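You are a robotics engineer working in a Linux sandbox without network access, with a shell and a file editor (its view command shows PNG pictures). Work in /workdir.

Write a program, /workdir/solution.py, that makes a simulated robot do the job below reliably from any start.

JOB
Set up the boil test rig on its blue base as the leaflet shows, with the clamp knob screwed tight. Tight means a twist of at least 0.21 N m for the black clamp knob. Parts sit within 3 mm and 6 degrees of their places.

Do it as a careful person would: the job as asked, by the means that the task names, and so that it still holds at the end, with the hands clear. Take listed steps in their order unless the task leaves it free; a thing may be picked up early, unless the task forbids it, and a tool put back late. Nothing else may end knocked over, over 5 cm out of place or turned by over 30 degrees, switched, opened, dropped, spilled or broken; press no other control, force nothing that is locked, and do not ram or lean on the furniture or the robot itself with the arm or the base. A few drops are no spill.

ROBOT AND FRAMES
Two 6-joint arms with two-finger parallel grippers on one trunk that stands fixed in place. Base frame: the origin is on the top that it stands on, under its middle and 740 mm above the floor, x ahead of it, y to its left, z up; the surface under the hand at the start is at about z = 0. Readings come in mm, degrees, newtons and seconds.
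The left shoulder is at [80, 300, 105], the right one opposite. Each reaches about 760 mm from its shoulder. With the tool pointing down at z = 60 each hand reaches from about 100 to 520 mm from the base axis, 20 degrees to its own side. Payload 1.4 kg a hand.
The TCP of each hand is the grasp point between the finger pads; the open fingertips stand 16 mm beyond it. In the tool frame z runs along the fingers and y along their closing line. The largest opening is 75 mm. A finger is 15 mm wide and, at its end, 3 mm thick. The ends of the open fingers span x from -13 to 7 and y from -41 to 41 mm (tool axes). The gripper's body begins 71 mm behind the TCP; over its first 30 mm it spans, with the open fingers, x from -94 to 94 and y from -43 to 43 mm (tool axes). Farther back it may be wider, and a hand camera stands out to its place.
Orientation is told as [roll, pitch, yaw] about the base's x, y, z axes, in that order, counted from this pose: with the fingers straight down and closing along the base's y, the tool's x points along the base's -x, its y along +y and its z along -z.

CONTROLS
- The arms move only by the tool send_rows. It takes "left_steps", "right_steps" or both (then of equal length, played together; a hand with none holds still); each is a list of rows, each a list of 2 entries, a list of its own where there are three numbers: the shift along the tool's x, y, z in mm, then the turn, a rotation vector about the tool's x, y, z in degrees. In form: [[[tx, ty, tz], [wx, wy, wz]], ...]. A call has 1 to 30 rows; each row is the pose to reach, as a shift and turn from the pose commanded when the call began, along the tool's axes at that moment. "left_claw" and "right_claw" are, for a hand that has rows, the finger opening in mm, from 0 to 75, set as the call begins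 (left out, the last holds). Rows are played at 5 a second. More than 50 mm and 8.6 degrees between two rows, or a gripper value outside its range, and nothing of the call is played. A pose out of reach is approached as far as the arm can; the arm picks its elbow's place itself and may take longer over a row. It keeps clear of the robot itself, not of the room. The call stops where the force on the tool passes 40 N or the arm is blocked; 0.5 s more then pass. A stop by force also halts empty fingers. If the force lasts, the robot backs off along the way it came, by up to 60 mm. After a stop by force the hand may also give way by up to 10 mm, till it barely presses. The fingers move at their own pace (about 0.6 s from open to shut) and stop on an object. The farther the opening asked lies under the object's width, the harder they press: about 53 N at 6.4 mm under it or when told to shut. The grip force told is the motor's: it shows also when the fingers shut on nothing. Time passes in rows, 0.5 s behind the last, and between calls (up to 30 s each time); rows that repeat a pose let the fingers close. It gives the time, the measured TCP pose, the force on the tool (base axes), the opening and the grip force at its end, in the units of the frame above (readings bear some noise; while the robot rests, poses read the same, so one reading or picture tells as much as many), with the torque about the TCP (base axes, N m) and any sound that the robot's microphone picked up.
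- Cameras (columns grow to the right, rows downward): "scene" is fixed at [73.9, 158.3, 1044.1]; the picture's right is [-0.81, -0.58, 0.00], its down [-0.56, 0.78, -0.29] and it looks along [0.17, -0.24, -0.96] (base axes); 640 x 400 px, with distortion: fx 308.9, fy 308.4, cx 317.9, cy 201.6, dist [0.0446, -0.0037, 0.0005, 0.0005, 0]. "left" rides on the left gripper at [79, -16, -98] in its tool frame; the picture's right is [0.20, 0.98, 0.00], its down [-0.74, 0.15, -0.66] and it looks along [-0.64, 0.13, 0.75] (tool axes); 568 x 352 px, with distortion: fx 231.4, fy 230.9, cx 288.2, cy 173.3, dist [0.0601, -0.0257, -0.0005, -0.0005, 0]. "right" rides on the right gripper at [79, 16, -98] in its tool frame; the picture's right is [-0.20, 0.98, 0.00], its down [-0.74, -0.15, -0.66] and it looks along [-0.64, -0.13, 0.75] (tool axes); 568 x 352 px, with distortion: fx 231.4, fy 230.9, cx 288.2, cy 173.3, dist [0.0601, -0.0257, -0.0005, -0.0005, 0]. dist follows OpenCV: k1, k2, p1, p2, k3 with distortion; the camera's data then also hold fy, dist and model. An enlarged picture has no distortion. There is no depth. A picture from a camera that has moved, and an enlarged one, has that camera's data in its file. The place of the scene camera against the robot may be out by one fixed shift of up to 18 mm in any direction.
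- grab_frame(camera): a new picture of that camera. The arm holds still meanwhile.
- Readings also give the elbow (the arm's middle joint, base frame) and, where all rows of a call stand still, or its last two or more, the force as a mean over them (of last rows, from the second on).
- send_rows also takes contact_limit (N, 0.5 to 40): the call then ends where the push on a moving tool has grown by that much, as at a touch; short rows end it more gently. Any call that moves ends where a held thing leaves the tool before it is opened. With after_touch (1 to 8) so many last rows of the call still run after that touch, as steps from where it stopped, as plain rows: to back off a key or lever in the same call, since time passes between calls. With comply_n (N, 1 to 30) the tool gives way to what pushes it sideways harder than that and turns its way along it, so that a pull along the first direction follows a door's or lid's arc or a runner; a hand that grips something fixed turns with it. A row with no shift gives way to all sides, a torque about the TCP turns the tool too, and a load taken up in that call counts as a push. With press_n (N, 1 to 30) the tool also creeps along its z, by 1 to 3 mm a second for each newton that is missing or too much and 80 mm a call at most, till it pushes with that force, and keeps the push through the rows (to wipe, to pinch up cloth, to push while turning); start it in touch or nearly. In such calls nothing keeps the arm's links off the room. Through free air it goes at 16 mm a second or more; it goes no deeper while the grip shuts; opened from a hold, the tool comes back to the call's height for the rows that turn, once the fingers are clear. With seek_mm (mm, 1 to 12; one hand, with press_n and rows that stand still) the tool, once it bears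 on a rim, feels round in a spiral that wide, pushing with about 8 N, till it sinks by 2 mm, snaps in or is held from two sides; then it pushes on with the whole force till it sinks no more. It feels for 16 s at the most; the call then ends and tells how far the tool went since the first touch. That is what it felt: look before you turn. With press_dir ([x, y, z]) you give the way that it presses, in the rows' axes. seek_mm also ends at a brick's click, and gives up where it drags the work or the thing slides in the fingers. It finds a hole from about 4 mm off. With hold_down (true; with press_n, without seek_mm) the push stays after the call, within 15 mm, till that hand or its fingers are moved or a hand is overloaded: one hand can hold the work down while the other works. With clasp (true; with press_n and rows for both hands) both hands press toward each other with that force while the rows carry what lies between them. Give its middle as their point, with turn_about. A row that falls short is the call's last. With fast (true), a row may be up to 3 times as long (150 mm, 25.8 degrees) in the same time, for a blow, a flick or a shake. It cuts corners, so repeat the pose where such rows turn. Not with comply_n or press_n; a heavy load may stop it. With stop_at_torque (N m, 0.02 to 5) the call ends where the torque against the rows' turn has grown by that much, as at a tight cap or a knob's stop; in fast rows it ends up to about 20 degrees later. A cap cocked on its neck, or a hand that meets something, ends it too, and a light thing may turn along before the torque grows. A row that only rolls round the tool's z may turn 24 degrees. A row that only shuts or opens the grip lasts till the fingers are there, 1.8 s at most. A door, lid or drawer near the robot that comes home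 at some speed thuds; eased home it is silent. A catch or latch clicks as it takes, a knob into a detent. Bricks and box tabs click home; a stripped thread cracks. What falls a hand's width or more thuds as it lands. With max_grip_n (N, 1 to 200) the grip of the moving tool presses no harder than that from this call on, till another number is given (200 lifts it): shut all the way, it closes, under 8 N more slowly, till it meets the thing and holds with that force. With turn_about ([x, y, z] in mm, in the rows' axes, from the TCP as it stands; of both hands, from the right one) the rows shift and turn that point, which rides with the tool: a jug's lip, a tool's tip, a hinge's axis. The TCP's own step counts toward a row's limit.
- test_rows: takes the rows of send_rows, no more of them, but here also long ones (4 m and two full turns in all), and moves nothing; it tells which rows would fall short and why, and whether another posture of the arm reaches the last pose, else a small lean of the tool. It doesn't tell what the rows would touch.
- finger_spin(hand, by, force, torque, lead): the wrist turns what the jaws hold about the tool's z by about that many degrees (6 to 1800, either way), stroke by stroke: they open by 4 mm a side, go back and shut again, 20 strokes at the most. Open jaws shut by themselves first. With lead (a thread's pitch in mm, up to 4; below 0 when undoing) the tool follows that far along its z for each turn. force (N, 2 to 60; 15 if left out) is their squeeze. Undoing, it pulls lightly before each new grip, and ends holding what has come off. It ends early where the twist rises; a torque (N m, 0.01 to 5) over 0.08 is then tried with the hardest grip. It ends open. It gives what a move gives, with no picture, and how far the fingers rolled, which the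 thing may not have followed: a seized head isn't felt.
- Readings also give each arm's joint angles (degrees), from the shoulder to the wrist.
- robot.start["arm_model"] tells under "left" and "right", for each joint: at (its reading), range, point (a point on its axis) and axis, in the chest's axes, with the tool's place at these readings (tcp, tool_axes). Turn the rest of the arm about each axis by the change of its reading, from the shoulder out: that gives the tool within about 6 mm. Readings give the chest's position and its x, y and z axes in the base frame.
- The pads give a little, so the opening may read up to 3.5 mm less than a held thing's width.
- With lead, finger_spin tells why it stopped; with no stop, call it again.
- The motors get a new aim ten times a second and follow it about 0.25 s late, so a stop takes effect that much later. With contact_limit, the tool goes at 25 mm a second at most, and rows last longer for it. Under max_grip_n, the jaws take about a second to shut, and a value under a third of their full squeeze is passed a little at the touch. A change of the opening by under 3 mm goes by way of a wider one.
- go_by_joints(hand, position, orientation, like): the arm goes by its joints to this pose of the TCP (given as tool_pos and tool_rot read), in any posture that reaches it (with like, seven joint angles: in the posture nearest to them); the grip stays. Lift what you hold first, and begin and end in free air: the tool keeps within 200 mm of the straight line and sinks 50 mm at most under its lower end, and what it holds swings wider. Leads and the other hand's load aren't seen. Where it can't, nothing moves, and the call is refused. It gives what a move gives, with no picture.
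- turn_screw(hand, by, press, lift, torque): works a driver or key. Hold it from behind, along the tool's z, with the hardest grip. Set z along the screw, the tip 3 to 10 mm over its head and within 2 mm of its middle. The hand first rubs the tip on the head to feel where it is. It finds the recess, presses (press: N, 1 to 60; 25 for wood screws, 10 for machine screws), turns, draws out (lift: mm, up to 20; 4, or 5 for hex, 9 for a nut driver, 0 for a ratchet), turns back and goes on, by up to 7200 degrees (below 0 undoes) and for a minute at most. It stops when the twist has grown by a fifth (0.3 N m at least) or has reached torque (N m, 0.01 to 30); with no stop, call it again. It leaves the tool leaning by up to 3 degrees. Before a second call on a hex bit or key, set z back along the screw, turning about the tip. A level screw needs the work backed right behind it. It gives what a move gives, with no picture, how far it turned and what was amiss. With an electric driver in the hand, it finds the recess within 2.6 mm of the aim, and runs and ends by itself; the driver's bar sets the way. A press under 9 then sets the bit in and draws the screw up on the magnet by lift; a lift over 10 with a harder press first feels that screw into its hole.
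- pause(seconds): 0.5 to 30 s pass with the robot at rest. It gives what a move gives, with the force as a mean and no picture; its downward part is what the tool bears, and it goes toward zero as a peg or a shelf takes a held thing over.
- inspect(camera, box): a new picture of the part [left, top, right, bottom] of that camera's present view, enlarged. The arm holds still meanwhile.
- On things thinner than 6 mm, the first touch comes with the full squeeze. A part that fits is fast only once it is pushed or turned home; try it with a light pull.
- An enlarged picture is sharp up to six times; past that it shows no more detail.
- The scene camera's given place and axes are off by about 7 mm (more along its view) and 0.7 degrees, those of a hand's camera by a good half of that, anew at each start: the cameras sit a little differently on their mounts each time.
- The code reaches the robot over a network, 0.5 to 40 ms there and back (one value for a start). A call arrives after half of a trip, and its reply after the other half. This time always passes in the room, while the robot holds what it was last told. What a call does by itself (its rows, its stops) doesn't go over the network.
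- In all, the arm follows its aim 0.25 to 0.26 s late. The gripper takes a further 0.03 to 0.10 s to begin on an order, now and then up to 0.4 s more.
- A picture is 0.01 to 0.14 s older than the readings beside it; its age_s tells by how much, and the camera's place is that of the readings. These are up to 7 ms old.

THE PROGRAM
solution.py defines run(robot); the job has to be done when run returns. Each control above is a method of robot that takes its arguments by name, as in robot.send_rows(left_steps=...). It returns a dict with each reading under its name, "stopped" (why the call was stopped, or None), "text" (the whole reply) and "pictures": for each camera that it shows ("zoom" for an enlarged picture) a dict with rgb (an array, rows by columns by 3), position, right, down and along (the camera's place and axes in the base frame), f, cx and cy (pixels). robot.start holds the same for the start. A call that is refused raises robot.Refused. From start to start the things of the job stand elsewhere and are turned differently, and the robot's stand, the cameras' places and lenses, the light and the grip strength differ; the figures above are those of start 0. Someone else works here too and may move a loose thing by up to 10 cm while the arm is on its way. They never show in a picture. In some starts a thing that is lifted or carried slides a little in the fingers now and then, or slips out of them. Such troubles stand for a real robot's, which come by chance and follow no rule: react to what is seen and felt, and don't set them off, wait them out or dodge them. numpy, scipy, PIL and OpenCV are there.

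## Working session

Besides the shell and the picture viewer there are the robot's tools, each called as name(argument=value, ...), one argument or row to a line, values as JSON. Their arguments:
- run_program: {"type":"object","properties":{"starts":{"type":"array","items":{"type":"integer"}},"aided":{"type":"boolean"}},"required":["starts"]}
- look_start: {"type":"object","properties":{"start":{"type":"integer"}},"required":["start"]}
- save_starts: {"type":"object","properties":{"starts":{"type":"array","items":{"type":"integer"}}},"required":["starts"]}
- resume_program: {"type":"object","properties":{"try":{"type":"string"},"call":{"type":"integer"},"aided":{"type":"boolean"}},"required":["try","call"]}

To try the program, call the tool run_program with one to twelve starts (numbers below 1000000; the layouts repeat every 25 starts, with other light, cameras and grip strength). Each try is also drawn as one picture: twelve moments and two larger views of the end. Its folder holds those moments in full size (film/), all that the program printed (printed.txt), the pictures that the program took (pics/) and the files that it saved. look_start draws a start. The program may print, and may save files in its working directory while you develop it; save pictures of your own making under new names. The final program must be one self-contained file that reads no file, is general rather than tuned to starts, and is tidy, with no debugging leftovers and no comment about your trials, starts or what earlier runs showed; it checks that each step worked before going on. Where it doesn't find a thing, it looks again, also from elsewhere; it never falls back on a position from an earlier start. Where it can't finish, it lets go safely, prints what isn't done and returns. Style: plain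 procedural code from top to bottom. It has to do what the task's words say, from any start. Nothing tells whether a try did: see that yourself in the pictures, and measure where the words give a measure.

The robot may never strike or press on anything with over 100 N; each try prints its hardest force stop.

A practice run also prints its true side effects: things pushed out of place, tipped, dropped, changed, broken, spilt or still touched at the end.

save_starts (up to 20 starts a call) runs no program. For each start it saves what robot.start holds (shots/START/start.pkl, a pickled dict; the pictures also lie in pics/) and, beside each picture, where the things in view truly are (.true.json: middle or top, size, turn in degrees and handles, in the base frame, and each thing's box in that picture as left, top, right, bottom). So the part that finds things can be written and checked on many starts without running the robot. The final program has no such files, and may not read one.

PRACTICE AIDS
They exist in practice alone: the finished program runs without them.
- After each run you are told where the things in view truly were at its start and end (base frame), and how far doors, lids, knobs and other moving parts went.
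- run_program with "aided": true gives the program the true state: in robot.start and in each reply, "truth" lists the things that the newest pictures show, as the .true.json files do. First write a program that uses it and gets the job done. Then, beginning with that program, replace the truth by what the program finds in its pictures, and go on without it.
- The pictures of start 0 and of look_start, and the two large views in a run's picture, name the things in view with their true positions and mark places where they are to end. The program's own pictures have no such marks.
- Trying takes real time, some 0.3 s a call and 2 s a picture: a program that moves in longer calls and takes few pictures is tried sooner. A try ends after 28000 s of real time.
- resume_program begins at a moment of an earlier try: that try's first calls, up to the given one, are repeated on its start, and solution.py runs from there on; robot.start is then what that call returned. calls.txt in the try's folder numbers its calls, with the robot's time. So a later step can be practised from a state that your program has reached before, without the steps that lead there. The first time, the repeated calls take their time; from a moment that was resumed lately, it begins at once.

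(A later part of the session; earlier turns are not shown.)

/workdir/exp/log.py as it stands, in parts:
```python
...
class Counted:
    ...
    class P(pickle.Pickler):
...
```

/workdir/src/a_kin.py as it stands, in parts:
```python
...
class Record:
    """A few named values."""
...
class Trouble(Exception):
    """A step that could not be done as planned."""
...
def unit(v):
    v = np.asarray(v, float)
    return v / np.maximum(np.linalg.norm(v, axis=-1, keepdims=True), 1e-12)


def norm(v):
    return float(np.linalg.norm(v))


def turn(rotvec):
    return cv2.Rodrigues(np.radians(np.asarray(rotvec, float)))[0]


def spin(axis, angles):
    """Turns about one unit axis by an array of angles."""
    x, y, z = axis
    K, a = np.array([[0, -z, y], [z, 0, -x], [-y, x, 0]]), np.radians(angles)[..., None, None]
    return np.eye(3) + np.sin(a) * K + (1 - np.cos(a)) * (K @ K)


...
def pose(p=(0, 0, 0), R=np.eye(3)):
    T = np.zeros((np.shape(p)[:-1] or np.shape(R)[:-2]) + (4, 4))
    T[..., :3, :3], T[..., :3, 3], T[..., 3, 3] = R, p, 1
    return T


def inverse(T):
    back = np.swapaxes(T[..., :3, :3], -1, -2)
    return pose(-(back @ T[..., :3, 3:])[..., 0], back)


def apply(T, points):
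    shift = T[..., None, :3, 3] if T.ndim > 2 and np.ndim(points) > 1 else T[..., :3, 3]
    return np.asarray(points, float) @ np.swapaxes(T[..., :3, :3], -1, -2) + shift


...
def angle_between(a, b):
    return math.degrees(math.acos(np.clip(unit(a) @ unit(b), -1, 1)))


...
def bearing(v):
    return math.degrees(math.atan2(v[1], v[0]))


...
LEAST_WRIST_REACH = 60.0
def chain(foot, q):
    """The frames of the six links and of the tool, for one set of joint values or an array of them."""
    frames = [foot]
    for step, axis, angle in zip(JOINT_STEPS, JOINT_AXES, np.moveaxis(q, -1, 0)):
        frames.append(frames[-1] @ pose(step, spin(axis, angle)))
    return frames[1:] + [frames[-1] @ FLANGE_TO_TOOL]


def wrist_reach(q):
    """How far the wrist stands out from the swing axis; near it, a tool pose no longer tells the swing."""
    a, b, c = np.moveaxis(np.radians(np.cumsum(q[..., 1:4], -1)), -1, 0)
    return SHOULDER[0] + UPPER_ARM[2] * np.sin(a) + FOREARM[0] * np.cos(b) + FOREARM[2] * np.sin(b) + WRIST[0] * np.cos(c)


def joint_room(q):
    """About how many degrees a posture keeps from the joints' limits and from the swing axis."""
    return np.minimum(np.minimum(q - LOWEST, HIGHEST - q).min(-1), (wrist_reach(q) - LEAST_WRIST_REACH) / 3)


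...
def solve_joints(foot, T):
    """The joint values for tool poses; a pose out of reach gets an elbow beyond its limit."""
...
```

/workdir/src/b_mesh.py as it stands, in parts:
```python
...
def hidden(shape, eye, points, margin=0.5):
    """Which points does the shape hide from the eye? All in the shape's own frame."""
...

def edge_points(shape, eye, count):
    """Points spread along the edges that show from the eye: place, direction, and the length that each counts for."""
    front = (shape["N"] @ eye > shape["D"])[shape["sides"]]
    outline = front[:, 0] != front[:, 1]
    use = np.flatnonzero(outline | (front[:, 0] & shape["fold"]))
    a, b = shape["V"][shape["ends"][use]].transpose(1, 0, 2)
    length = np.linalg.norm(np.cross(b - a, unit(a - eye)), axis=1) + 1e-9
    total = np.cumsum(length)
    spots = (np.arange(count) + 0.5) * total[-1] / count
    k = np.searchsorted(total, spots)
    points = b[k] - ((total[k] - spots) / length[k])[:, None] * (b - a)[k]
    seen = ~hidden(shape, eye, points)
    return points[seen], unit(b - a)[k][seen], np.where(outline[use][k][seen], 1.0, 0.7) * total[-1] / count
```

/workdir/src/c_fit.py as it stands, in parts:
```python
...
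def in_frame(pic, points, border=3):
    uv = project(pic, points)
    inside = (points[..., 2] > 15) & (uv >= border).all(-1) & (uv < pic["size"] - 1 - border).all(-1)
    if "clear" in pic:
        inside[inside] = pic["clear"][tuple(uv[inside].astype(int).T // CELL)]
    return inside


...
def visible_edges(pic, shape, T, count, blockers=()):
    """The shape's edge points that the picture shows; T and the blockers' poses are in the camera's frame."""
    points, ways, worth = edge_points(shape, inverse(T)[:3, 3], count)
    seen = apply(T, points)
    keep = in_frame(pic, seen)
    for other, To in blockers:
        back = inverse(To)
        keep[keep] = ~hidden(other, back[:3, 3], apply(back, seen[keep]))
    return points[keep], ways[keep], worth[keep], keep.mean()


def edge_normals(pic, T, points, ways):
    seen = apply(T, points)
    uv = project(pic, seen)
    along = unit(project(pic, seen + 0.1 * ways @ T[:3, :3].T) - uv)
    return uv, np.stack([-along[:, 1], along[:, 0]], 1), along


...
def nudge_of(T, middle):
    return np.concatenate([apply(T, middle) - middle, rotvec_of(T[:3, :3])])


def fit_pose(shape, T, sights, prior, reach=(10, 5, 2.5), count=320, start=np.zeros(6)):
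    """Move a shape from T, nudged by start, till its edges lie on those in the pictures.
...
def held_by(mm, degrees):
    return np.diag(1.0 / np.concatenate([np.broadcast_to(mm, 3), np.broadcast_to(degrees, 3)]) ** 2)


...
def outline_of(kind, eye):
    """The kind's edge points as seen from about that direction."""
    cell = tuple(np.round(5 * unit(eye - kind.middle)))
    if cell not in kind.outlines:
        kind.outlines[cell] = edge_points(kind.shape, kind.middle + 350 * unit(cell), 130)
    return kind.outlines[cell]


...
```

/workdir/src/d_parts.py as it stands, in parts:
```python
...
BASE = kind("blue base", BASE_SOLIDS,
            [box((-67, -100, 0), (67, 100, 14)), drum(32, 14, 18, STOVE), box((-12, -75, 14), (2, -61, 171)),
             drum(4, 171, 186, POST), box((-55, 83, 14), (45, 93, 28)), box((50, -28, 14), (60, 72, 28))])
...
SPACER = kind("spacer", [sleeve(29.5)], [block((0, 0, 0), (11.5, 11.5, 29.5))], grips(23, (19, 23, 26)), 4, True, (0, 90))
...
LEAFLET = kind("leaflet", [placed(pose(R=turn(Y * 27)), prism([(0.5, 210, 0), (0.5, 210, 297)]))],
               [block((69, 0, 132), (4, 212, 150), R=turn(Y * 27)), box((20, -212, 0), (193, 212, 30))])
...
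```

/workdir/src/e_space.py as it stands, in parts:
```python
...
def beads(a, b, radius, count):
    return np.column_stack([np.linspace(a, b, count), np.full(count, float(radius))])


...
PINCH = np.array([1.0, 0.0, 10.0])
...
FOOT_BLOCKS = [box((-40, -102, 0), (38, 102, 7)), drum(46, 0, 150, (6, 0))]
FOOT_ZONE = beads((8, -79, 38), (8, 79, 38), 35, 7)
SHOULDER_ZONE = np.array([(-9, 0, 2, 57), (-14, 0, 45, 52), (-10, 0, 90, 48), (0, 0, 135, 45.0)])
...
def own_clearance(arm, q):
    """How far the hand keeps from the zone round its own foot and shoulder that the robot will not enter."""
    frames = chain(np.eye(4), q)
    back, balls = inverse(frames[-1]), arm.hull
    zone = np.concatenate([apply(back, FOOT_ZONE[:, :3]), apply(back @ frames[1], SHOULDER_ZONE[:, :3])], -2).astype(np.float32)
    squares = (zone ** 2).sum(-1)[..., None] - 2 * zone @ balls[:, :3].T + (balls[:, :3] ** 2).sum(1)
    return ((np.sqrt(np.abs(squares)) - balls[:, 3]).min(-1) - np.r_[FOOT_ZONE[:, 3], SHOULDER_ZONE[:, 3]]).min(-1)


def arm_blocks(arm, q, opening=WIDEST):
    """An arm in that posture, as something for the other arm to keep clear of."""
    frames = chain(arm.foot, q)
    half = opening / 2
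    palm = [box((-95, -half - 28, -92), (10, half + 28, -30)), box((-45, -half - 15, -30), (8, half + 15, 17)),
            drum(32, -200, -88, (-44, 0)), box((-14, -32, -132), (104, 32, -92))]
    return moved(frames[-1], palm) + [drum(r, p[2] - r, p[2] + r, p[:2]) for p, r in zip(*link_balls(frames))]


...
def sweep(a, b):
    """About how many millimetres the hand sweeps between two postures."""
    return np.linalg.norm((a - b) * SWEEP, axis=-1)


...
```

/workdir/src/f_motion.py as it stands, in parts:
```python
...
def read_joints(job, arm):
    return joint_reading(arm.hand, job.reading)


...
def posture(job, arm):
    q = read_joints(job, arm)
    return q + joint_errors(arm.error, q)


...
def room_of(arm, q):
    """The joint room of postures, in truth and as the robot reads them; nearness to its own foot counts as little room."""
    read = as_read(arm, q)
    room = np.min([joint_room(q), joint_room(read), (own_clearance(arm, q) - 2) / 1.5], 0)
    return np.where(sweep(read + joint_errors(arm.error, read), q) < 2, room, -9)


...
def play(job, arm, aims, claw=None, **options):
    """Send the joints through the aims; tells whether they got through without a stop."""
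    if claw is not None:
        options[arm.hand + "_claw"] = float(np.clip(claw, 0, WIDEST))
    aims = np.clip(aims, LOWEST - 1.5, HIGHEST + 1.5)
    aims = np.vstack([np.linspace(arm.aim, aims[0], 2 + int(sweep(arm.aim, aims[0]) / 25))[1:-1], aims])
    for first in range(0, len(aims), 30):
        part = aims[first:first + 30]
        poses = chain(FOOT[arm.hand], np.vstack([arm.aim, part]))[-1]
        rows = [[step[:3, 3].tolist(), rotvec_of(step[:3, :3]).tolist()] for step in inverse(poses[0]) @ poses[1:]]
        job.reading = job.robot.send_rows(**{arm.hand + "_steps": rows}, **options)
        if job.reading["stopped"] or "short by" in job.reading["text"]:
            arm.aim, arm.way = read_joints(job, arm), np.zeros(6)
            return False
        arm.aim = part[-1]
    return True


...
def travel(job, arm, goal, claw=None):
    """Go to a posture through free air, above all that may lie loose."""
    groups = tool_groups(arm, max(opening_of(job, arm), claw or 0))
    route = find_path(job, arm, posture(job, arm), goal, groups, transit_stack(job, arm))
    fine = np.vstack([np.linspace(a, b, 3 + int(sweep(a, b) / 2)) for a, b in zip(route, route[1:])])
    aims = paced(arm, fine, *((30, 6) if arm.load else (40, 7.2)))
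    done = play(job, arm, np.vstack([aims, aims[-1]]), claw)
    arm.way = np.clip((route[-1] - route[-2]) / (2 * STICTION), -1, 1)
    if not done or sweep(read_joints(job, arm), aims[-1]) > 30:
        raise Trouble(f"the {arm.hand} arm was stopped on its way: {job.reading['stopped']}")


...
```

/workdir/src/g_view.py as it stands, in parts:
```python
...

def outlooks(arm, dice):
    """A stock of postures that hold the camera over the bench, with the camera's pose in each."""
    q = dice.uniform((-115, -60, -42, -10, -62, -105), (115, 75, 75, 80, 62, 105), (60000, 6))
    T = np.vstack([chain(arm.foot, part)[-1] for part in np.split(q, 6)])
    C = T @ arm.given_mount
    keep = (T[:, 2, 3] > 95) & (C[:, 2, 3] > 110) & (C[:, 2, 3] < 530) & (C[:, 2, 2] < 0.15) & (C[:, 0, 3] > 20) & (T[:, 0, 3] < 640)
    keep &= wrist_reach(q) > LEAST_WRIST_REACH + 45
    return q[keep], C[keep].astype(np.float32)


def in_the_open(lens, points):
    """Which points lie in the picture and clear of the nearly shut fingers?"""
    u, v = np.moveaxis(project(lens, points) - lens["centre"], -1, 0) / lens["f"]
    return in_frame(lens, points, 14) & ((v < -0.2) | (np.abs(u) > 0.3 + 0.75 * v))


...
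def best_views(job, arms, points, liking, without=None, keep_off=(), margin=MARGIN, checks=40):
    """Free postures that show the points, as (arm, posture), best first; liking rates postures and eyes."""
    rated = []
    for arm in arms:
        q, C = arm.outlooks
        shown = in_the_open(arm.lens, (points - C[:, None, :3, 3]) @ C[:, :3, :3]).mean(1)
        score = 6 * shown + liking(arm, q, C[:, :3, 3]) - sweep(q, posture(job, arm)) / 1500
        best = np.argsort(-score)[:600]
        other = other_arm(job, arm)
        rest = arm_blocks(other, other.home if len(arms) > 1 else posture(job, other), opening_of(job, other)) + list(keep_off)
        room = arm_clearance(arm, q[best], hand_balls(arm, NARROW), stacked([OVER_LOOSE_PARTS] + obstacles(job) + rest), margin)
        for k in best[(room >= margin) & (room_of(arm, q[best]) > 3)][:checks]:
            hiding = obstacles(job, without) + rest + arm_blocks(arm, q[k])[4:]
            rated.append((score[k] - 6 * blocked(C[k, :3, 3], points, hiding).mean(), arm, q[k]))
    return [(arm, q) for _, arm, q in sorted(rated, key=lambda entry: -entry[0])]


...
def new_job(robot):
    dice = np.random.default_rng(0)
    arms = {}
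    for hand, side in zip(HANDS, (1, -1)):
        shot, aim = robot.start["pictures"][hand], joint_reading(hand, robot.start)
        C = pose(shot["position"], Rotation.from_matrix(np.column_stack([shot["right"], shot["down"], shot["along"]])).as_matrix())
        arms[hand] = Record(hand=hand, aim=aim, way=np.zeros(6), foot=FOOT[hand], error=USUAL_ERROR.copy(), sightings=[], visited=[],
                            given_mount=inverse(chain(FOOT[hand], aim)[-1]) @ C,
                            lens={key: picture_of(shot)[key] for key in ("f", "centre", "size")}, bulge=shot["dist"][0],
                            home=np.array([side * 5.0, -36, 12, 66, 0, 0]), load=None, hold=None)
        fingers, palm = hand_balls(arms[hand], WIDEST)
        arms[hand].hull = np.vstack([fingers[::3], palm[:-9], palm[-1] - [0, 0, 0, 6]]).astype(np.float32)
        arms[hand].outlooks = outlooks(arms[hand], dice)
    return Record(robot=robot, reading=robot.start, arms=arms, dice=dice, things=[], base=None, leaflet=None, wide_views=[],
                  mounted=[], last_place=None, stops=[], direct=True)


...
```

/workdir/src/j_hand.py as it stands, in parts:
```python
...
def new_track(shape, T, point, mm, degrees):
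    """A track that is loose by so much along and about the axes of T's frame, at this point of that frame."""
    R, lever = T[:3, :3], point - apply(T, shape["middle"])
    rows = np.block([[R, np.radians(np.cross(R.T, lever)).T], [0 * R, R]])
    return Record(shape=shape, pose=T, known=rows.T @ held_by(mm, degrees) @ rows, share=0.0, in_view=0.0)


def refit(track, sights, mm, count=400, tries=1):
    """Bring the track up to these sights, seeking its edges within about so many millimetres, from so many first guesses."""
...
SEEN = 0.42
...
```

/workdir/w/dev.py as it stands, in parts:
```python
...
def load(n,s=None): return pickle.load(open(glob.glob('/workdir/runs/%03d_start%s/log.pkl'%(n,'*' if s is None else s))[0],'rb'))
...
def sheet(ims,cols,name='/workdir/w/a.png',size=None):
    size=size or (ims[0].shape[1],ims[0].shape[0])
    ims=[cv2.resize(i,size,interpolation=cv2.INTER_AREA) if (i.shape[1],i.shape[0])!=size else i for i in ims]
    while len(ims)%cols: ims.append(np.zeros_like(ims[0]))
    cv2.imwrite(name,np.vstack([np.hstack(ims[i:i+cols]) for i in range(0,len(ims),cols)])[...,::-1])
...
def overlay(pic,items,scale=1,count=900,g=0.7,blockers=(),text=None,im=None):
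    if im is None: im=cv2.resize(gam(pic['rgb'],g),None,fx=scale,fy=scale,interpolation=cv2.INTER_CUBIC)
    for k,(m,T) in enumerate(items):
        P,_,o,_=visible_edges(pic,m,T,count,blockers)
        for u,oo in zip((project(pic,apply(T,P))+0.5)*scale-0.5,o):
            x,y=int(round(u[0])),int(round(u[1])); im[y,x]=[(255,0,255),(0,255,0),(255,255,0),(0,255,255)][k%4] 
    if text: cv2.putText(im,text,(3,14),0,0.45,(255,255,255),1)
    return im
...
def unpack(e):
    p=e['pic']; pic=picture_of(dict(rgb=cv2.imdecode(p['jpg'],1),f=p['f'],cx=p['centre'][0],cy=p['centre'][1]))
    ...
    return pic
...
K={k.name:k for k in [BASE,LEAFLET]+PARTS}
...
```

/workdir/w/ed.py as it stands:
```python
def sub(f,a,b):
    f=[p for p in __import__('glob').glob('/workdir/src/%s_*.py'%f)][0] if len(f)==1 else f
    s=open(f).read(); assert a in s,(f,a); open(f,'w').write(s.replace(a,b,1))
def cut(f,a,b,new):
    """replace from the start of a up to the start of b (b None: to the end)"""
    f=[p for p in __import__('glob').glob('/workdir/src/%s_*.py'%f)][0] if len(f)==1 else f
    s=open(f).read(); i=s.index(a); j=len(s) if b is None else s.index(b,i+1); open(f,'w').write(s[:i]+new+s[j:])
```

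View /workdir/runs/024_start5/film.png

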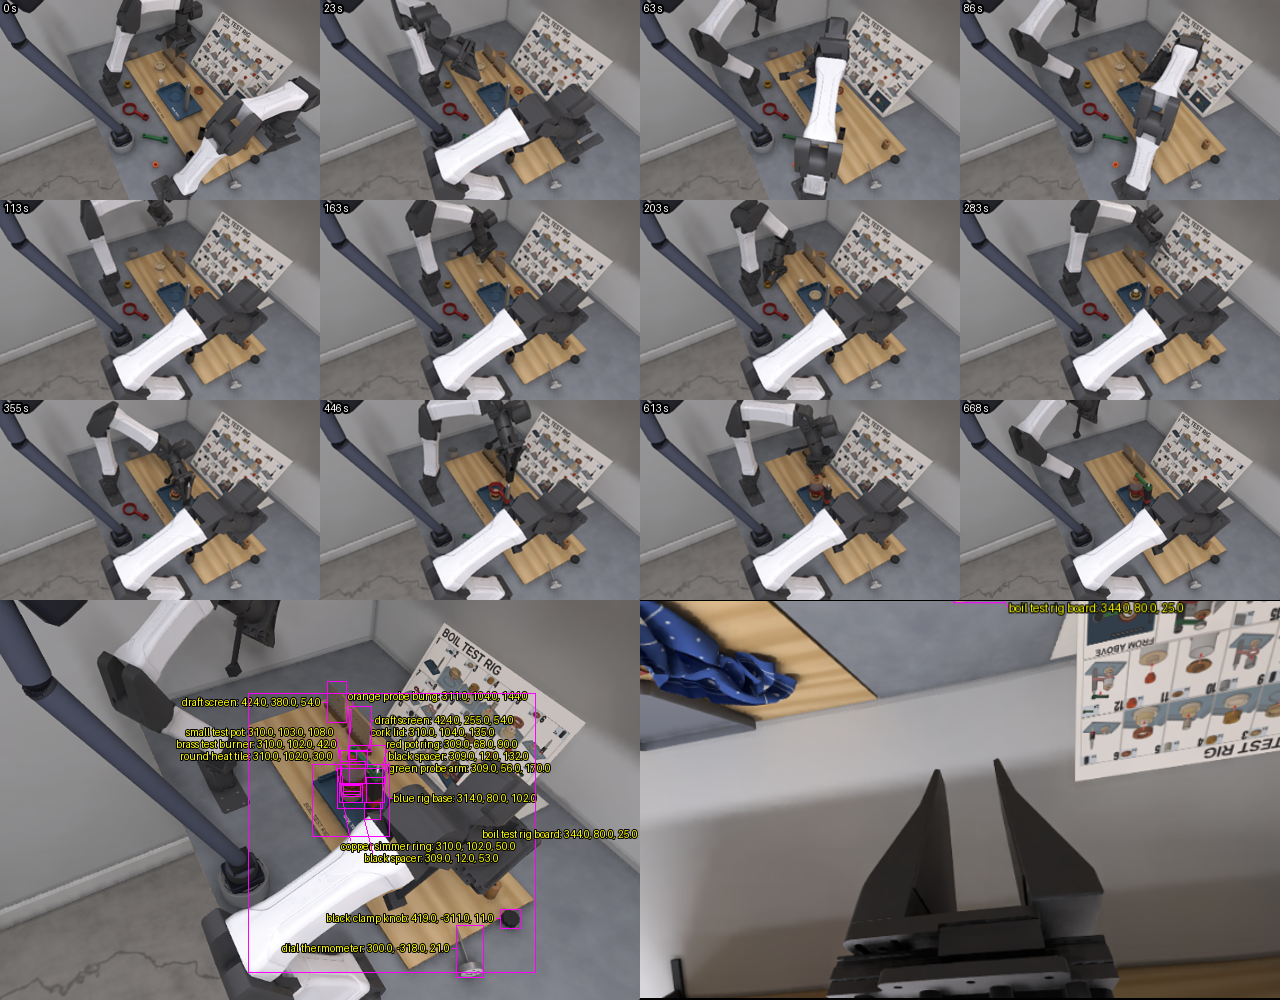

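```bash
cd /workdir/w && cat > show.py <<'E'
exec(open('dev.py').read())
def dump(L,a,b,plays=True):
    for i in range(a,min(b,len(L))):
        e=L[i]; t=e['tag']
        if t=='play' and plays:
            h=e['hand']; r=e['reading']; print(i,'%.1f'%r['time'],'/'.join(e['by'][:2]),h[0],len(e['aims']),'p',np.round(apply(e['tool'],PINCH),1),'F',r[h+'_wrist_force'],'w',r[h+'_grip_width'],r[h+'_grip_force'],(r['stopped'] or '')[:50],' '.join(x for x in e['text'].split('\n') if x.startswith('heard')))
        elif t not in('play','pic'):
            d={k:(np.round(v,2) if isinstance(v,(float,np.floating)) else v) for k,v in e.items() if k not in('state','tag','pose','before','rig','goal','force','stopped')}
            if 'before' in e: d['moved']=nudge_of(inverse(e['before'])@e['pose'],np.zeros(3))
            print(i,t,' '.join(f'{k}={v}' for k,v in d.items()))
def pics(L,idx,cols=3,scale=1,extra=True):
    ims=[]
    for i in idx:
        e=L[i]; p=L[e['n']] if 'n' in e else e; pic=unpack(p); items=[]; back=inverse(pic['pose'])
        if e['tag']=='hold': items=[(K[e['kind']].shape,back@p['state']['arms'][pic['hand']]['tool']@e['pose'])]
        elif e['tag']=='rig':
            D=e['pose']@inverse(p['state']['things'][0][1]); items=[(K[n].shape,back@D@T) for n,T,h,sd in p['state']['things'] if sd and n!='leaflet']
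        elif 'kind' in e: items=[(K[e['kind']].shape,back@e['pose'])]
        elif extra: items=[(K[n].shape,back@T) for n,T,h,sd in p['state']['things'] if not h and n!='leaflet']
        ims.append(overlay(pic,items,scale,count=int(500*scale),text=f"{i} {e['tag']} {e.get('share',0):.2f}"))
    sheet(ims,cols)
def find(L,tag,**k): return [i for i,e in enumerate(L) if e['tag']==tag and all(e.get(a)==b for a,b in k.items())]
if __name__=='__main__' and len(sys.argv)>3:
    L=load(int(sys.argv[1]),int(sys.argv[2]))
    if sys.argv[3]=='d': dump(L,int(sys.argv[4]),int(sys.argv[5]))
    if sys.argv[3]=='t':
        ts=[i for i,e in enumerate(L) if 'reading' in e and float(sys.argv[4])<=e['reading']['time']<=float(sys.argv[5])]; dump(L,ts[0],ts[-1]+2,len(sys.argv)<7)
    if sys.argv[3]=='p': pics(L,[int(x) for x in sys.argv[4:]])
E
python show.py 24 0 d 425 470; python show.py 24 1 d 436 449
```

```text
425 434.2 set_claw/take l 2 p [ 119.2 -233.7   61.8] F [0.3, 2.5, 0.9] w 21.9 52.9  
426 grip kind=spacer width=23 opening=21.9 off=[-14.1   -0.78  -4.14   0.16  -1.04  -0.43]
427 435.4 glide/lift l 3 p [ 113.7 -231.    88. ] F [0.5, -0.1, -3.1] w 21.9 53.4  
429 hold n=428 kind=spacer share=0.96 in_view=0.98 moved=[ 0.46  0.32 -0.27  0.23 -0.67 -0.08]
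430 439.5 travel/seat l 17 p [ 312.5 -189.5  266.8] F [-2.4, 2.4, -2.9] w 21.9 52.6  
433 hold n=431 kind=spacer share=0.94 in_view=0.98 moved=[ 0.52 -0.51 -0.14 -0.31 -0.17  2.71]
434 rig n=431 share=0.58 in_view=0.0 off=[ 0.92  0.63 -1.29]
435 440.6 glide/seat l 2 p [ 308.  -191.6  258.3] F [-3.2, 2.9, -3.0] w 21.9 53.1  
438 hold n=436 kind=spacer share=0.94 in_view=0.98 moved=[ 0.06 -0.06 -0.04  0.33  0.14  0.3 ]
439 rig n=436 share=0.0 in_view=0.0 off=[ 0.93  0.64 -1.3 ]
440 441.6 glide/seat l 2 p [ 307.9 -191.5  245.8] F [1.8, -3.8, 0.5] w 21.9 53.1  
443 hold n=441 kind=spacer share=0.93 in_view=0.98 moved=[ 0.04 -0.   -0.06  0.28  0.08  0.12]
444 rig n=441 share=0.59 in_view=0.01 off=[ 1.6   0.54 -1.35]
445 442.6 glide/seat l 1 p [ 309.7 -191.2  249.1] F [1.3, -3.9, 1.3] w 21.9 53.3  
446 443.3 glide/lower l 1 p [ 310.1 -191.7  247.1] F [1.9, -3.6, 1.7] w 21.9 52.7  
447 lower rise=161 off=[  0.54  -0.24 162.12] rot=[-0.15 -0.25 -0.4 ] lead=1.06
448 444.0 glide/lower l 1 p [ 309.  -191.8  243.2] F [2.3, -3.4, 1.1] w 21.9 53.1  
449 lower rise=158.5 off=[ -0.58  -0.34 158.22] rot=[-0.14 -0.16 -0.45] lead=0.75
450 444.7 glide/lower l 1 p [ 310.2 -191.8  241.1] F [3.3, -2.6, 1.7] w 21.9 53.0  
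451 lower rise=156 off=[  0.68  -0.31 156.14] rot=[-0.23 -0.3  -0.4 ] lead=0.87
452 445.4 glide/lower l 1 p [ 308.8 -191.5  238.4] F [2.6, -2.2, 1.3] w 21.9 53.1  
453 lower rise=153.5 off=[ -0.7   -0.08 153.45] rot=[-0.14 -0.16 -0.45] lead=0.79
454 449.4 glide/lower l 24 p [ 307.7 -221.5  223.9] F [-1.7, 4.6, 3.7] w 0.0 36.7 stopped in row 18 (left hand): the held thing left 
455 lower rise=10.0 off=[ -1.88 -30.   138.97] rot=[-15.68  -6.98  -5.94] lead=11.58
456 451.1 glide/lift l 4 p [ 312.  -197.7  264.6] F [-2.2, 2.6, -1.5] w 0.0 36.8  
457 455.0 travel/go_home l 16 p [278.1 298.3 285.6] F [0.9, 0.3, 0.0] w 0.0 37.0  
458 456.2 travel/go_home l 3 p [275.1 300.1 282.4] F [-0.1, -0.1, 1.0] w 0.0 36.2  
459 457.3 travel/go_home l 3 p [275.2 300.2 283. ] F [0.3, -0.4, 0.2] w 0.0 36.6  
460 458.5 travel/go_home l 3 p [276.4 299.5 283.8] F [0.5, 0.0, 1.4] w 0.0 36.5  
461 459.7 travel/go_home l 3 p [275.5 301.2 282.6] F [0.3, -1.1, 1.7] w 0.0 36.6  
462 460.8 travel/go_home l 3 p [274.7 300.1 281.6] F [0.6, -1.8, 0.8] w 0.0 36.6  
463 462.1 travel/go_home l 3 p [275.2 301.2 283. ] F [-0.1, -0.4, 1.9] w 0.0 36.4  
464 463.3 travel/go_home l 3 p [275.6 299.3 283.3] F [1.2, -0.6, 1.9] w 0.0 36.6  
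465 464.5 travel/go_home l 3 p [275.5 301.5 283.2] F [-0.3, -0.3, 0.9] w 0.0 36.0  
466 465.6 travel/go_home l 3 p [275.1 301.2 282.4] F [-0.6, -1.3, 2.0] w 0.0 36.6  
467 466.8 travel/go_home l 3 p [274.3 301.3 281.3] F [0.8, -0.7, 1.6] w 0.0 36.5  
468 467.9 travel/go_home l 3 p [274.8 300.3 282.1] F [1.4, -1.0, 0.7] w 0.0 37.0  
469 469.1 travel/go_home l 3 p [275.2 300.6 283. ] F [0.7, -0.1, 0.7] w 0.0 36.1  
436 take n=435 kind=pot ring rise=11 share=0.57 in_view=0.84 moved=[-0.3   0.01  0.01  0.1   0.06 -0.07]
437 382.4 glide/take r 1 p [ 398.8 -498.    31.6] F [-0.2, 0.9, 0.2] w 36.1 0.0  
438 383.1 glide/take r 1 p [ 397.2 -494.7   25.8] F [1.9, -0.8, 0.3] w 36.1 0.0  
439 383.8 glide/take r 1 p [ 399.4 -496.6   25. ] F [-0.5, -0.2, -0.1] w 36.1 0.0  
440 384.5 glide/take r 1 p [ 397.6 -497.7   22.6] F [-0.1, 0.3, 0.6] w 36.1 0.0  
441 385.2 glide/take r 1 p [ 398.1 -496.2   20.5] F [0.4, 0.6, 0.1] w 36.1 0.2  
442 386.4 set_claw/take r 2 p [ 397.8 -496.9   19.9] F [-1.7, 0.3, 2.6] w 22.3 60.0  
443 grip kind=pot ring width=23 opening=22.3 off=[ 0.46 -0.07 -0.18 -0.26 -0.45 -0.28]
444 387.7 glide/lift r 4 p [ 396.8 -496.9   64.8] F [-1.5, 1.1, -2.4] w 22.3 59.7  
446 hold n=445 kind=pot ring share=0.57 in_view=0.63 moved=[-0.43 -0.38 -0.04 -0.14  0.15 -0.07]
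447 390.8 travel/set_down r 24 p [ 422.8 -224.8  126.9] F [-2.2, -0.9, -1.4] w 0.4 44.6 stopped in row 12 (right hand): the held thing lef heard: thud
```

```bash
cd /workdir/w && cat >> dev.py <<'E'
def job_from(run,s,e=None,ck=None):
    """the job of a checkpoint of that run, put into the state of log entry e"""
    class U(pickle.Unpickler):
        def persistent_load(s,p): return None if p=='robot' else [] if p=='none' else K[p]
        def find_class(s,m,n): return Record if n=='SimpleNamespace' else super().find_class(m,n)
    job=U(open(sorted(glob.glob('/workdir/runs/%03d_start%s/ck_%s_*.pkl'%(run,s,'*' if ck is None else ck)))[0],'rb')).load()
    if e is not None:
        job.reading=e['reading']; job.things=[Record(kind=K[n],pose=T,held=hd,seated=sd) for n,T,hd,sd in e['state']['things']]
        job.base=job.things[0]; job.leaflet=job.things[1] if job.things[1].kind is LEAFLET else None
        for h,a in e['state']['arms'].items():
            arm=job.arms[h]; arm.aim,arm.hold,arm.load=a['aim'],a['hold'],a['load'] and job.things[a['load']]
    return job
E
cat > v37.py <<'E'
exec(open('show.py').read())
L=load(24,1); P=find(L,'pic'); 
for n,T,h,sd in L[P[-1]]['state']['things']: print(n,np.round(T[:3,3]),round(angle_between(T[:3,2],Z)),round(bearing(T[:3,0])),sd)
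last=[i for i in P if i>447]; print([(i,L[i]['by']) for i in last])
L0=load(24,0)
pics(L,[last[0],last[-3],last[-1]]); a=cv2.imread('a.png'); pics(L0,[433,444,442]); cv2.imwrite('a.png',np.vstack([a,cv2.imread('a.png')]))
E
python v37.py
```

```text
blue base [ 314. -121.    9.] 0 0 True
leaflet [ 517. -136.    1.] 0 0 True
draft screen [425.  54.  54.] 0 90 False
draft screen [426. 179.  54.] 0 90 False
lid [136. 212.   8.] 0 1 False
thermometer [ 449. -127.   30.] 91 -16 False
heat tile [ 309. -100.   30.] 0 60 True
burner [ 309. -100.   41.] 0 -30 True
wick [ 308. -101.   49.] 1 -45 True
simmer ring [ 309. -100.   50.] 0 150 True
spacer [ 310. -190.   52.] 0 -2 True
pot [345. 190.  34.] 1 -1 False
spacer [ 162. -266.   29.] 0 26 False
pot ring [ 406. -363.   22.] 173 46 False
knob [ 100. -473.   11.] 3 0 False
probe arm [ 317. -513.   15.] 26 -180 False
bung [ 407. -299.   17.] 0 0 False
[(448, 'deliver'), (455, 'scan'), (456, 'scan'), (457, 'scan'), (458, 'scan'), (459, 'scan'), (461, 'scan'), (462, 'scan'), (463, 'scan'), (464, 'scan'), (466, 'scan'), (467, 'scan'), (468, 'scan'), (469, 'scan'), (470, 'scan'), (472, 'scan'), (473, 'scan'), (474, 'scan'), (475, 'scan'), (476, 'scan'), (477, 'scan'), (478, 'scan')]
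```

View /workdir/w/a.png

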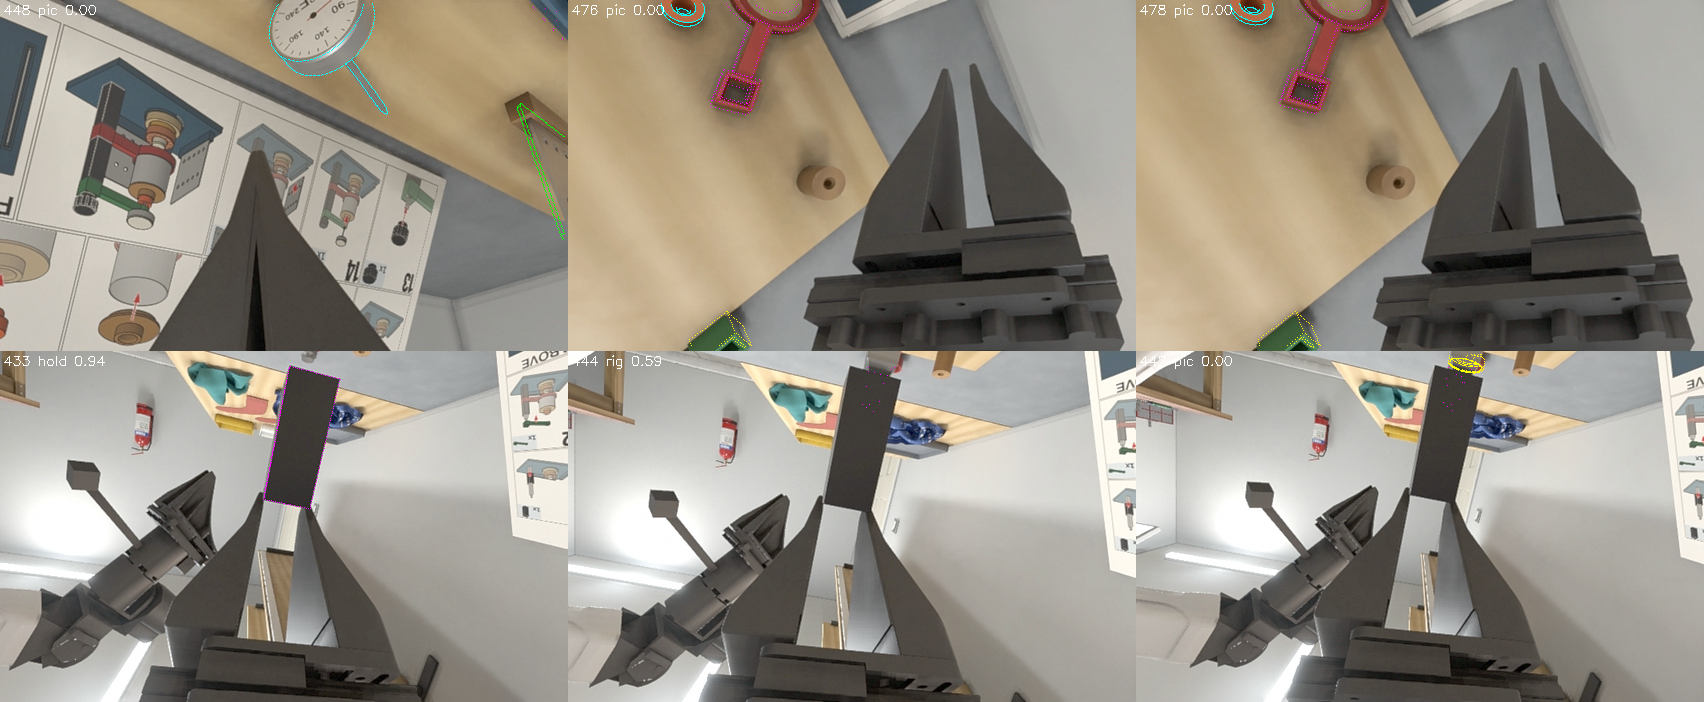

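```bash
cd /workdir/w && cat > v37.py <<'E'
exec(open('show.py').read())
ims=[]
for s in (0,5,1):
    L=load(24,s)
    hs=[i for i in find(L,'hold',kind='spacer')][1:4]
    for i in (hs[0],hs[2]):
        e=L[i]; p=L[e['n']]; pic=unpack(p); back=inverse(pic['pose']); r=L[i+1]
        im=overlay(pic,[(SPACER.shape,back@p['state']['arms'][pic['hand']]['tool']@e['pose']),(BASE.shape,back@r['pose'])],2,count=6000,g=.55,text=f'{s} {i}')
        ims.append(im[:352,284:852] if s==0 else cv2.resize(im,(568,352),interpolation=cv2.INTER_AREA))
        print(s,i,r['share'],r['in_view'],r['off'])
sheet(ims,2)
E
python v37.py; python show.py 24 5 t 375 424 x
```

```text
0 433 0.5752056309219007 0.00458295142071494 [ 0.92  0.63 -1.29]
0 443 0.5888718418167076 0.009242144177449169 [ 1.6   0.54 -1.35]
5 362 0.5945177531320982 0.011948529411764705 [-0.1   0.13 -0.16]
5 372 0.8199659036142234 0.01806083650190114 [-1.1   0.16  0.09]
1 393 0.7502794621707541 0.026748971193415638 [ 0.11 -0.    0.46]
1 403 0.6908323252284295 0.029197080291970802 [ 0.62 -1.12  0.41]
404 take n=403 kind=pot ring rise=28 share=0.65 in_view=1.0 moved=[ 3.75  2.78  0.84 -0.11  0.13  0.4 ]
407 take n=406 kind=pot ring rise=17 share=0.67 in_view=0.98 moved=[-0.44  0.35 -0.18  0.06  0.13 -0.03]
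410 take n=409 kind=pot ring rise=11 share=0.68 in_view=0.94 moved=[-0.52 -1.26 -0.15 -0.   -0.01 -0.03]
417 grip kind=pot ring width=23 opening=22.1 off=[-0.17 -1.41 -0.53  0.08 -0.32 -0.44]
420 hold n=419 kind=pot ring share=0.79 in_view=0.75 moved=[-0.41  0.35 -0.05  0.26 -0.1  -0.09]
424 hold n=422 kind=pot ring share=0.8 in_view=0.76 moved=[-0.18  0.01 -0.    0.12  0.08 -0.14]
425 rig n=422 share=0.78 in_view=0.34 off=[ 0.5  -0.77  1.02]
429 hold n=427 kind=pot ring share=0.81 in_view=0.76 moved=[-0.02  0.02 -0.01  0.   -0.01  0.02]
430 rig n=427 share=0.74 in_view=0.41 off=[ 1.18 -1.31  1.18]
434 hold n=432 kind=pot ring share=0.8 in_view=0.76 moved=[-0.12  0.02  0.04 -0.01  0.02 -0.02]
435 rig n=432 share=0.74 in_view=0.44 off=[ 1.05 -1.51  1.22]
438 lower rise=102 off=[ -0.31  -0.54 101.87] rot=[-0.19 -0.37  0.22] lead=-0.15
440 lower rise=99.5 off=[-0.61  1.   99.83] rot=[ 0.15 -0.74  0.42] lead=0.31
442 lower rise=97 off=[ 0.56  0.74 97.36] rot=[ 0.02 -0.72  0.26] lead=2.4
444 lower rise=94.5 off=[ 0.19 -0.56 95.07] rot=[-0.18 -0.5   0.16] lead=2.28
446 lower rise=26.0 off=[-0.37  0.78 27.83] rot=[ 0.57 -0.39  0.5 ] lead=4.95
448 lower rise=23.0 off=[-0.28  0.79 23.24] rot=[ 0.51 -0.31  0.5 ] lead=5.17
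451 hold n=450 kind=pot ring share=0.78 in_view=0.76 moved=[-0.24  0.08  0.1  -0.01  0.03  0.11]
455 hold n=453 kind=pot ring share=0.81 in_view=0.76 moved=[-0.02 -0.03 -0.01  0.    0.04 -0.08]
456 rig n=453 share=0.77 in_view=0.36 off=[ 0.61 -0.39  0.61]
460 hold n=458 kind=pot ring share=0.81 in_view=0.76 moved=[-0.   -0.03 -0.06 -0.01 -0.04  0.02]
461 rig n=458 share=0.73 in_view=0.41 off=[ 0.5  -0.86  0.94]
465 hold n=463 kind=pot ring share=0.81 in_view=0.76 moved=[-0.02 -0.01  0.03  0.03  0.02  0.  ]
466 rig n=463 share=0.74 in_view=0.42 off=[ 0.68 -0.96  0.68]
469 lower rise=102 off=[  0.32   1.03 103.63] rot=[ 0.37  0.27 -0.07] lead=1.71
471 lower rise=99.5 off=[-0.65  0.08 99.87] rot=[ 0.1   0.56 -0.07] lead=0.42
473 lower rise=97 off=[ 0.82 -1.37 96.91] rot=[-0.03  0.71 -0.37] lead=0.21
475 lower rise=94.5 off=[-0.31  1.22 93.33] rot=[0.09 0.57 0.03] lead=-0.97
477 lower rise=26.0 off=[-0.1   0.94 27.73] rot=[0.49 0.35 0.02] lead=2.65
479 lower rise=23.0 off=[-0.75  1.18 22.03] rot=[0.49 0.35 0.12] lead=1.69
481 lower rise=20.0 off=[-0.91  1.01 20.28] rot=[0.49 0.35 0.12] lead=1.97
486 seated n=484 kind=pot ring share=0.79 in_view=0.63 off=[ 0.23  0.01 -1.47  0.21  2.18  0.18]
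```

View /workdir/w/a.png

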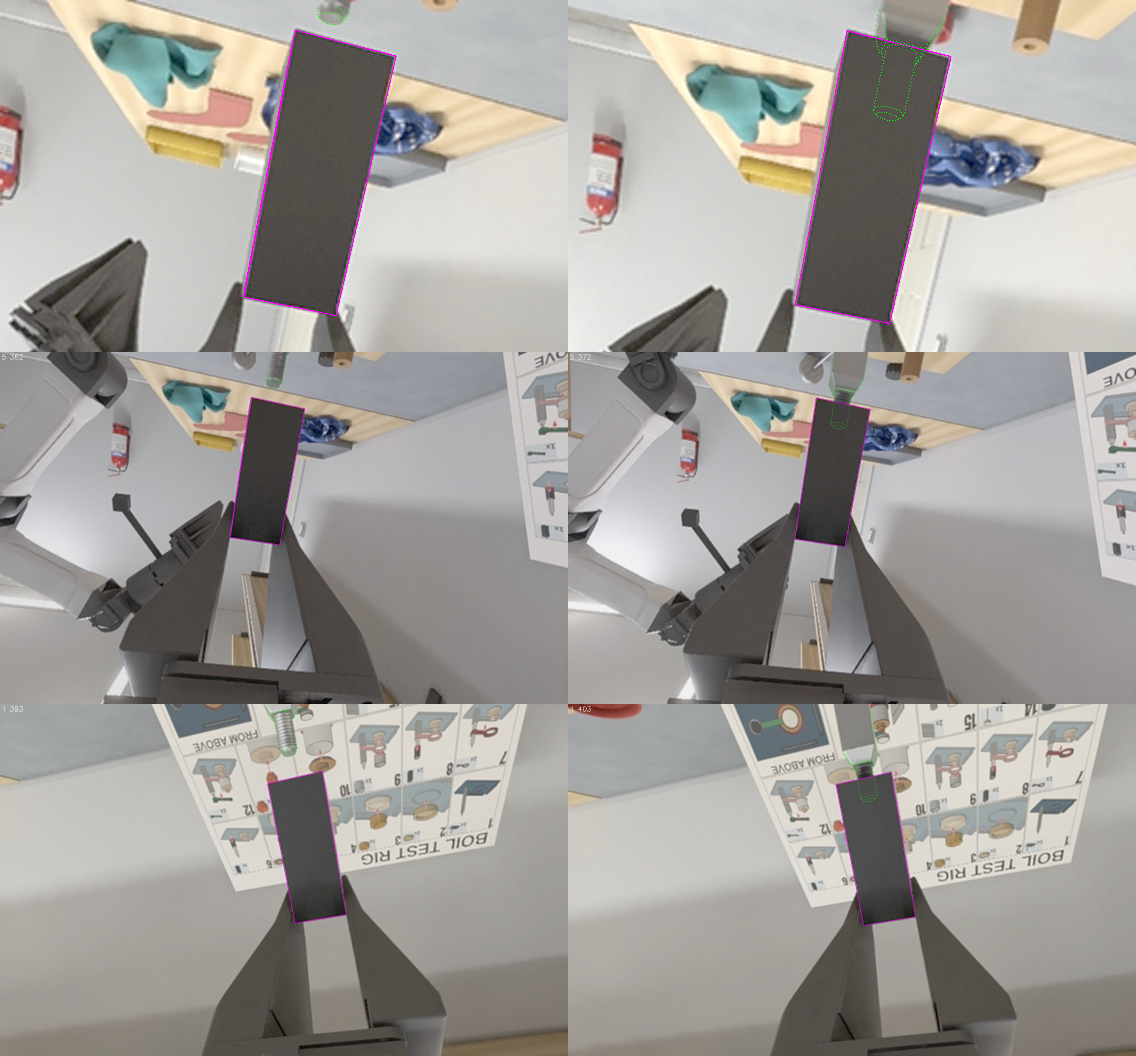

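```bash
cd /workdir && cat > w/p1.py <<'E'
exec(open('/workdir/w/ed.py').read())
cut('b','def edge_points(',None,'''def edge_points(shape, eye, count, wanted=None):
    """About count points along the edges that show from the eye, of those that wanted() picks.

    Gives their places, their directions, the length that each counts for, and what share of all was picked.
    """
    front = (shape["N"] @ eye > shape["D"])[shape["sides"]]
    outline = front[:, 0] != front[:, 1]
    use = np.flatnonzero(outline | (front[:, 0] & shape["fold"]))
    a, b = shape["V"][shape["ends"][use]].transpose(1, 0, 2)
    length = np.linalg.norm(np.cross(b - a, unit(a - eye)), axis=1) + 1e-9
    total, share = np.cumsum(length), 1.0
    for _ in range(2):
        spots = np.arange(0.5, count / max(share, 0.05)) * total[-1] / count * max(share, 0.05)
        k = np.searchsorted(total[:-1], spots)
        points = b[k] - ((total[k] - spots) / length[k])[:, None] * (b - a)[k]
        keep = wanted(points) if wanted else np.ones(len(k), bool)
        share = keep.mean()
        if share > 0.6:
            break
    keep[keep] = ~hidden(shape, eye, points[keep])
    return points[keep], unit(b - a)[k[keep]], np.where(outline[use][k[keep]], 1.0, 0.7) * total[-1] / len(k), share
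''')
cut('c','    points, ways, worth = edge_points(shape, inverse(T)','def edge_normals','''    points, ways, worth, share = edge_points(shape, inverse(T)[:3, 3], count, lambda points: in_frame(pic, apply(T, points)))
    keep = np.ones(len(points), bool)
    for other, To in blockers:
        back = inverse(To)
        keep[keep] = ~hidden(other, back[:3, 3], apply(back @ T, points[keep]))
    return points[keep], ways[keep], worth[keep], share * keep.sum() / max(len(keep), 1)


''')
sub('c','''350 * unit(cell), 130)''','''350 * unit(cell), 130)[:3]''')
sub('e','''zone round its own foot and shoulder that''','''zones round the feet and shoulders that''')
sub('e','''    frames = chain(np.eye(4), q)
    back, balls = inverse(frames[-1]), arm.hull
    zone = np.concatenate([apply(back, FOOT_ZONE''','''    frames = chain(arm.foot, q)
    back, balls = inverse(frames[-1]), arm.hull
    zone = np.concatenate([apply(back, FOOT_ZONE''')
sub('e','''FOOT_ZONE = beads((8, -79, 38), (8, 79, 38), 35, 7)''','''FOOT_ZONE = np.vstack([balls for y in (-300, 300) for balls in (beads((68, y - 79, 38), (68, y + 79, 38), 35, 7), [(60, y, 107, 50)])])''')
sub('f','''nearness to its own foot counts as little room."""''','''less near the robot itself and where it once fell short."""''')
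sub('f','''(own_clearance(arm, q) - 2) / 1.5], 0)''','''(own_clearance(arm, q) - 2) / 1.5]
                  + [(sweep(q, barred) - 35) / 4 for barred in arm.barred], 0)''')
sub('f','''            arm.aim, arm.way = read_joints(job, arm), np.zeros(6)
''','''            arm.aim, arm.way = read_joints(job, arm), np.zeros(6)
            arm.barred += [] if job.reading["stopped"] else [posture(job, arm)]
''')
sub('g','''load=None, hold=None)''','''barred=[], load=None, hold=None)''')
sub('g','''        arms[hand].outlooks = outlooks(arms[hand], dice)
''','')
sub('g','''    dice = np.random.default_rng(0)
    arms = {}''','''    arms = {}''')
sub('g','''dice=dice, things''','''dice=np.random.default_rng(0), things''')
cut('g','def outlooks(','def in_the_open','''def outlooks(job, arm, middle):
    """Postures from all around that have the point in the picture beyond the fingertips, with the camera's pose in each."""
    side, slant, distance, roll, u, v = job.dice.uniform((0, 3, 170, 0, -35, -32), (360, 62, 560, 360, 35, -3), (30000, 6)).T
    R = spin(Z, side) @ spin(X, 180 - slant) @ spin(Z, roll)
    C = pose(middle - distance[:, None] * R[:, :, 2], R @ spin(X, v) @ spin(Y, u))
    T = C @ inverse(arm.given_mount)
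    q = solve_joints(arm.foot, T)
    keep = (joint_room(q) > 9) & (np.abs(q[:, 4]) < 62) & (wrist_reach(q) > LEAST_WRIST_REACH + 45) & (T[:, 2, 3] > 95) & (C[:, 0, 3] > 20)
    return q[keep], C[keep]


''')
sub('g','''        q, C = arm.outlooks
''','''        q, C = outlooks(job, arm, points.mean(0))
        if not len(q):
            continue
''')
sub('f','''    if not done or sweep(read_joints(job, arm), aims[-1]) > 30:
        raise Trouble(f"the {arm.hand} arm was stopped on its way: {job.reading['stopped']}")''','''    if not done or sweep(read_joints(job, arm), aims[-1]) > 45:
        raise Trouble(f"the {arm.hand} arm did not get through")''')
E
python w/p1.py; cd w; sed -i 's/            arm=job.arms\[h\]; arm.aim/            arm=job.arms[h]; arm.barred=[]; arm.aim/' dev.py; python show.py 24 0 d 457 461; cat > v38.py <<'E'
exec(open('show.py').read())
for s in (5,0,1):
    L=load(24,s); lastk=None
    for i,e in enumerate(L):
        if e['tag']=='take' and e['rise']==28 or e['tag']=='hold' and L[i-2]['tag']=='play' and L[i-2]['by'][1]=='lift':
            k=K[e['kind']]
            if 180 not in k.rests: continue
            p=L[e['n']]; pic=unpack(p); T=e['pose']
            if e['tag']=='hold': T=p['state']['arms'][pic['hand']]['tool']@T
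            out=[]; t=time.time()
            for F in (np.eye(4),pose(k.middle)@pose(R=turn(X*180))@pose(-k.middle)):
                tr=new_track(k.shape,T@F,apply(T,k.middle),(3,3,3),(4,4,4)); SEEN=0
                refit(tr,[(pic,pic['pose'],pic['grippers'])],3,300,tries=9)
                f=fit_pose(k.shape,tr.pose,[(pic,pic['pose'],pic['grippers'])],held_by(1,1),(3,2),400); out+=[f.share,f.evidence]
            print(s,i,e['tag'],k.name,np.round(out,2),'%.1fs'%(time.time()-t))
E
OMP_NUM_THREADS=1 python v38.py
```

```text
457 455.0 travel/go_home l 16 p [278.1 298.3 285.6] F [0.9, 0.3, 0.0] w 0.0 37.0  
458 456.2 travel/go_home l 3 p [275.1 300.1 282.4] F [-0.1, -0.1, 1.0] w 0.0 36.2  
459 457.3 travel/go_home l 3 p [275.2 300.2 283. ] F [0.3, -0.4, 0.2] w 0.0 36.6  
460 458.5 travel/go_home l 3 p [276.4 299.5 283.8] F [0.5, 0.0, 1.4] w 0.0 36.5  
5 84 take heat tile [  0.61 101.11   0.65  70.21] 0.2s
5 100 hold heat tile [ 0.59 79.98  0.65 56.57] 0.2s
5 145 take burner [ 0.6  63.4   0.76 73.45] 0.2s
5 161 hold burner [ 0.57 52.95  0.79 72.26] 0.2s
5 274 take simmer ring [  0.85 147.81   0.51  39.75] 0.2s
5 290 hold simmer ring [  0.86 132.44   0.52  37.21] 0.2s
5 404 take pot ring [  0.64 155.92   0.52  64.4 ] 0.1s
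5 420 hold pot ring [  0.78 121.54   0.54  41.71] 0.1s
5 451 hold pot ring [  0.77 115.03   0.65  77.43] 0.1s
5 561 take pot [  0.75 134.13   0.67  88.34] 0.1s
5 577 hold pot [ 0.6  61.25  0.56 39.32] 0.1s
5 622 take lid [  0.74 117.24   0.47  16.83] 0.2s
5 638 hold lid [  0.68  80.13   0.37 -13.29] 0.2s
5 685 take bung [ 0.94 70.04  0.41 -2.02] 0.2s
5 711 take bung [ 0.93 69.58  0.4  -2.42] 0.2s
5 727 hold bung [  0.83  46.19   0.29 -19.2 ] 0.2s
5 773 take probe arm [  0.73 117.7    0.78 132.7 ] 0.1s
5 789 hold probe arm [ 0.67 61.37  0.68 61.99] 0.1s
0 128 take heat tile [ 0.54 66.64  0.47 17.07] 0.2s
0 144 hold heat tile [  0.64 102.85   0.68  64.74] 0.2s
0 190 take burner [ 0.67 87.71  0.82 91.63] 0.2s
0 206 hold burner [ 0.7  75.94  0.81 75.56] 0.2s
0 317 take simmer ring [  0.89 161.15   0.56  58.13] 0.2s
0 333 hold simmer ring [  0.82 121.37   0.53  39.87] 0.2s
0 360 hold simmer ring [  0.85 131.71   0.48  22.6 ] 0.2s
1 90 take heat tile [  0.69 144.69   0.61  60.98] 0.2s
1 116 take heat tile [  0.71 151.57   0.61  61.36] 0.2s
1 132 hold heat tile [  0.66 109.93   0.71  71.75] 0.2s
1 178 take burner [ 0.6  69.55  0.72 74.13] 0.2s
1 194 hold burner [ 0.62 70.23  0.8  81.22] 0.2s
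1 306 take simmer ring [  0.86 152.52   0.54  47.89] 0.2s
1 322 hold simmer ring [  0.87 133.62   0.58  56.87] 0.2s
1 430 take pot ring [  0.62 154.7    0.51  60.05] 0.2s
1 446 hold pot ring [ 0.59 77.09  0.51 41.01] 0.1s
```

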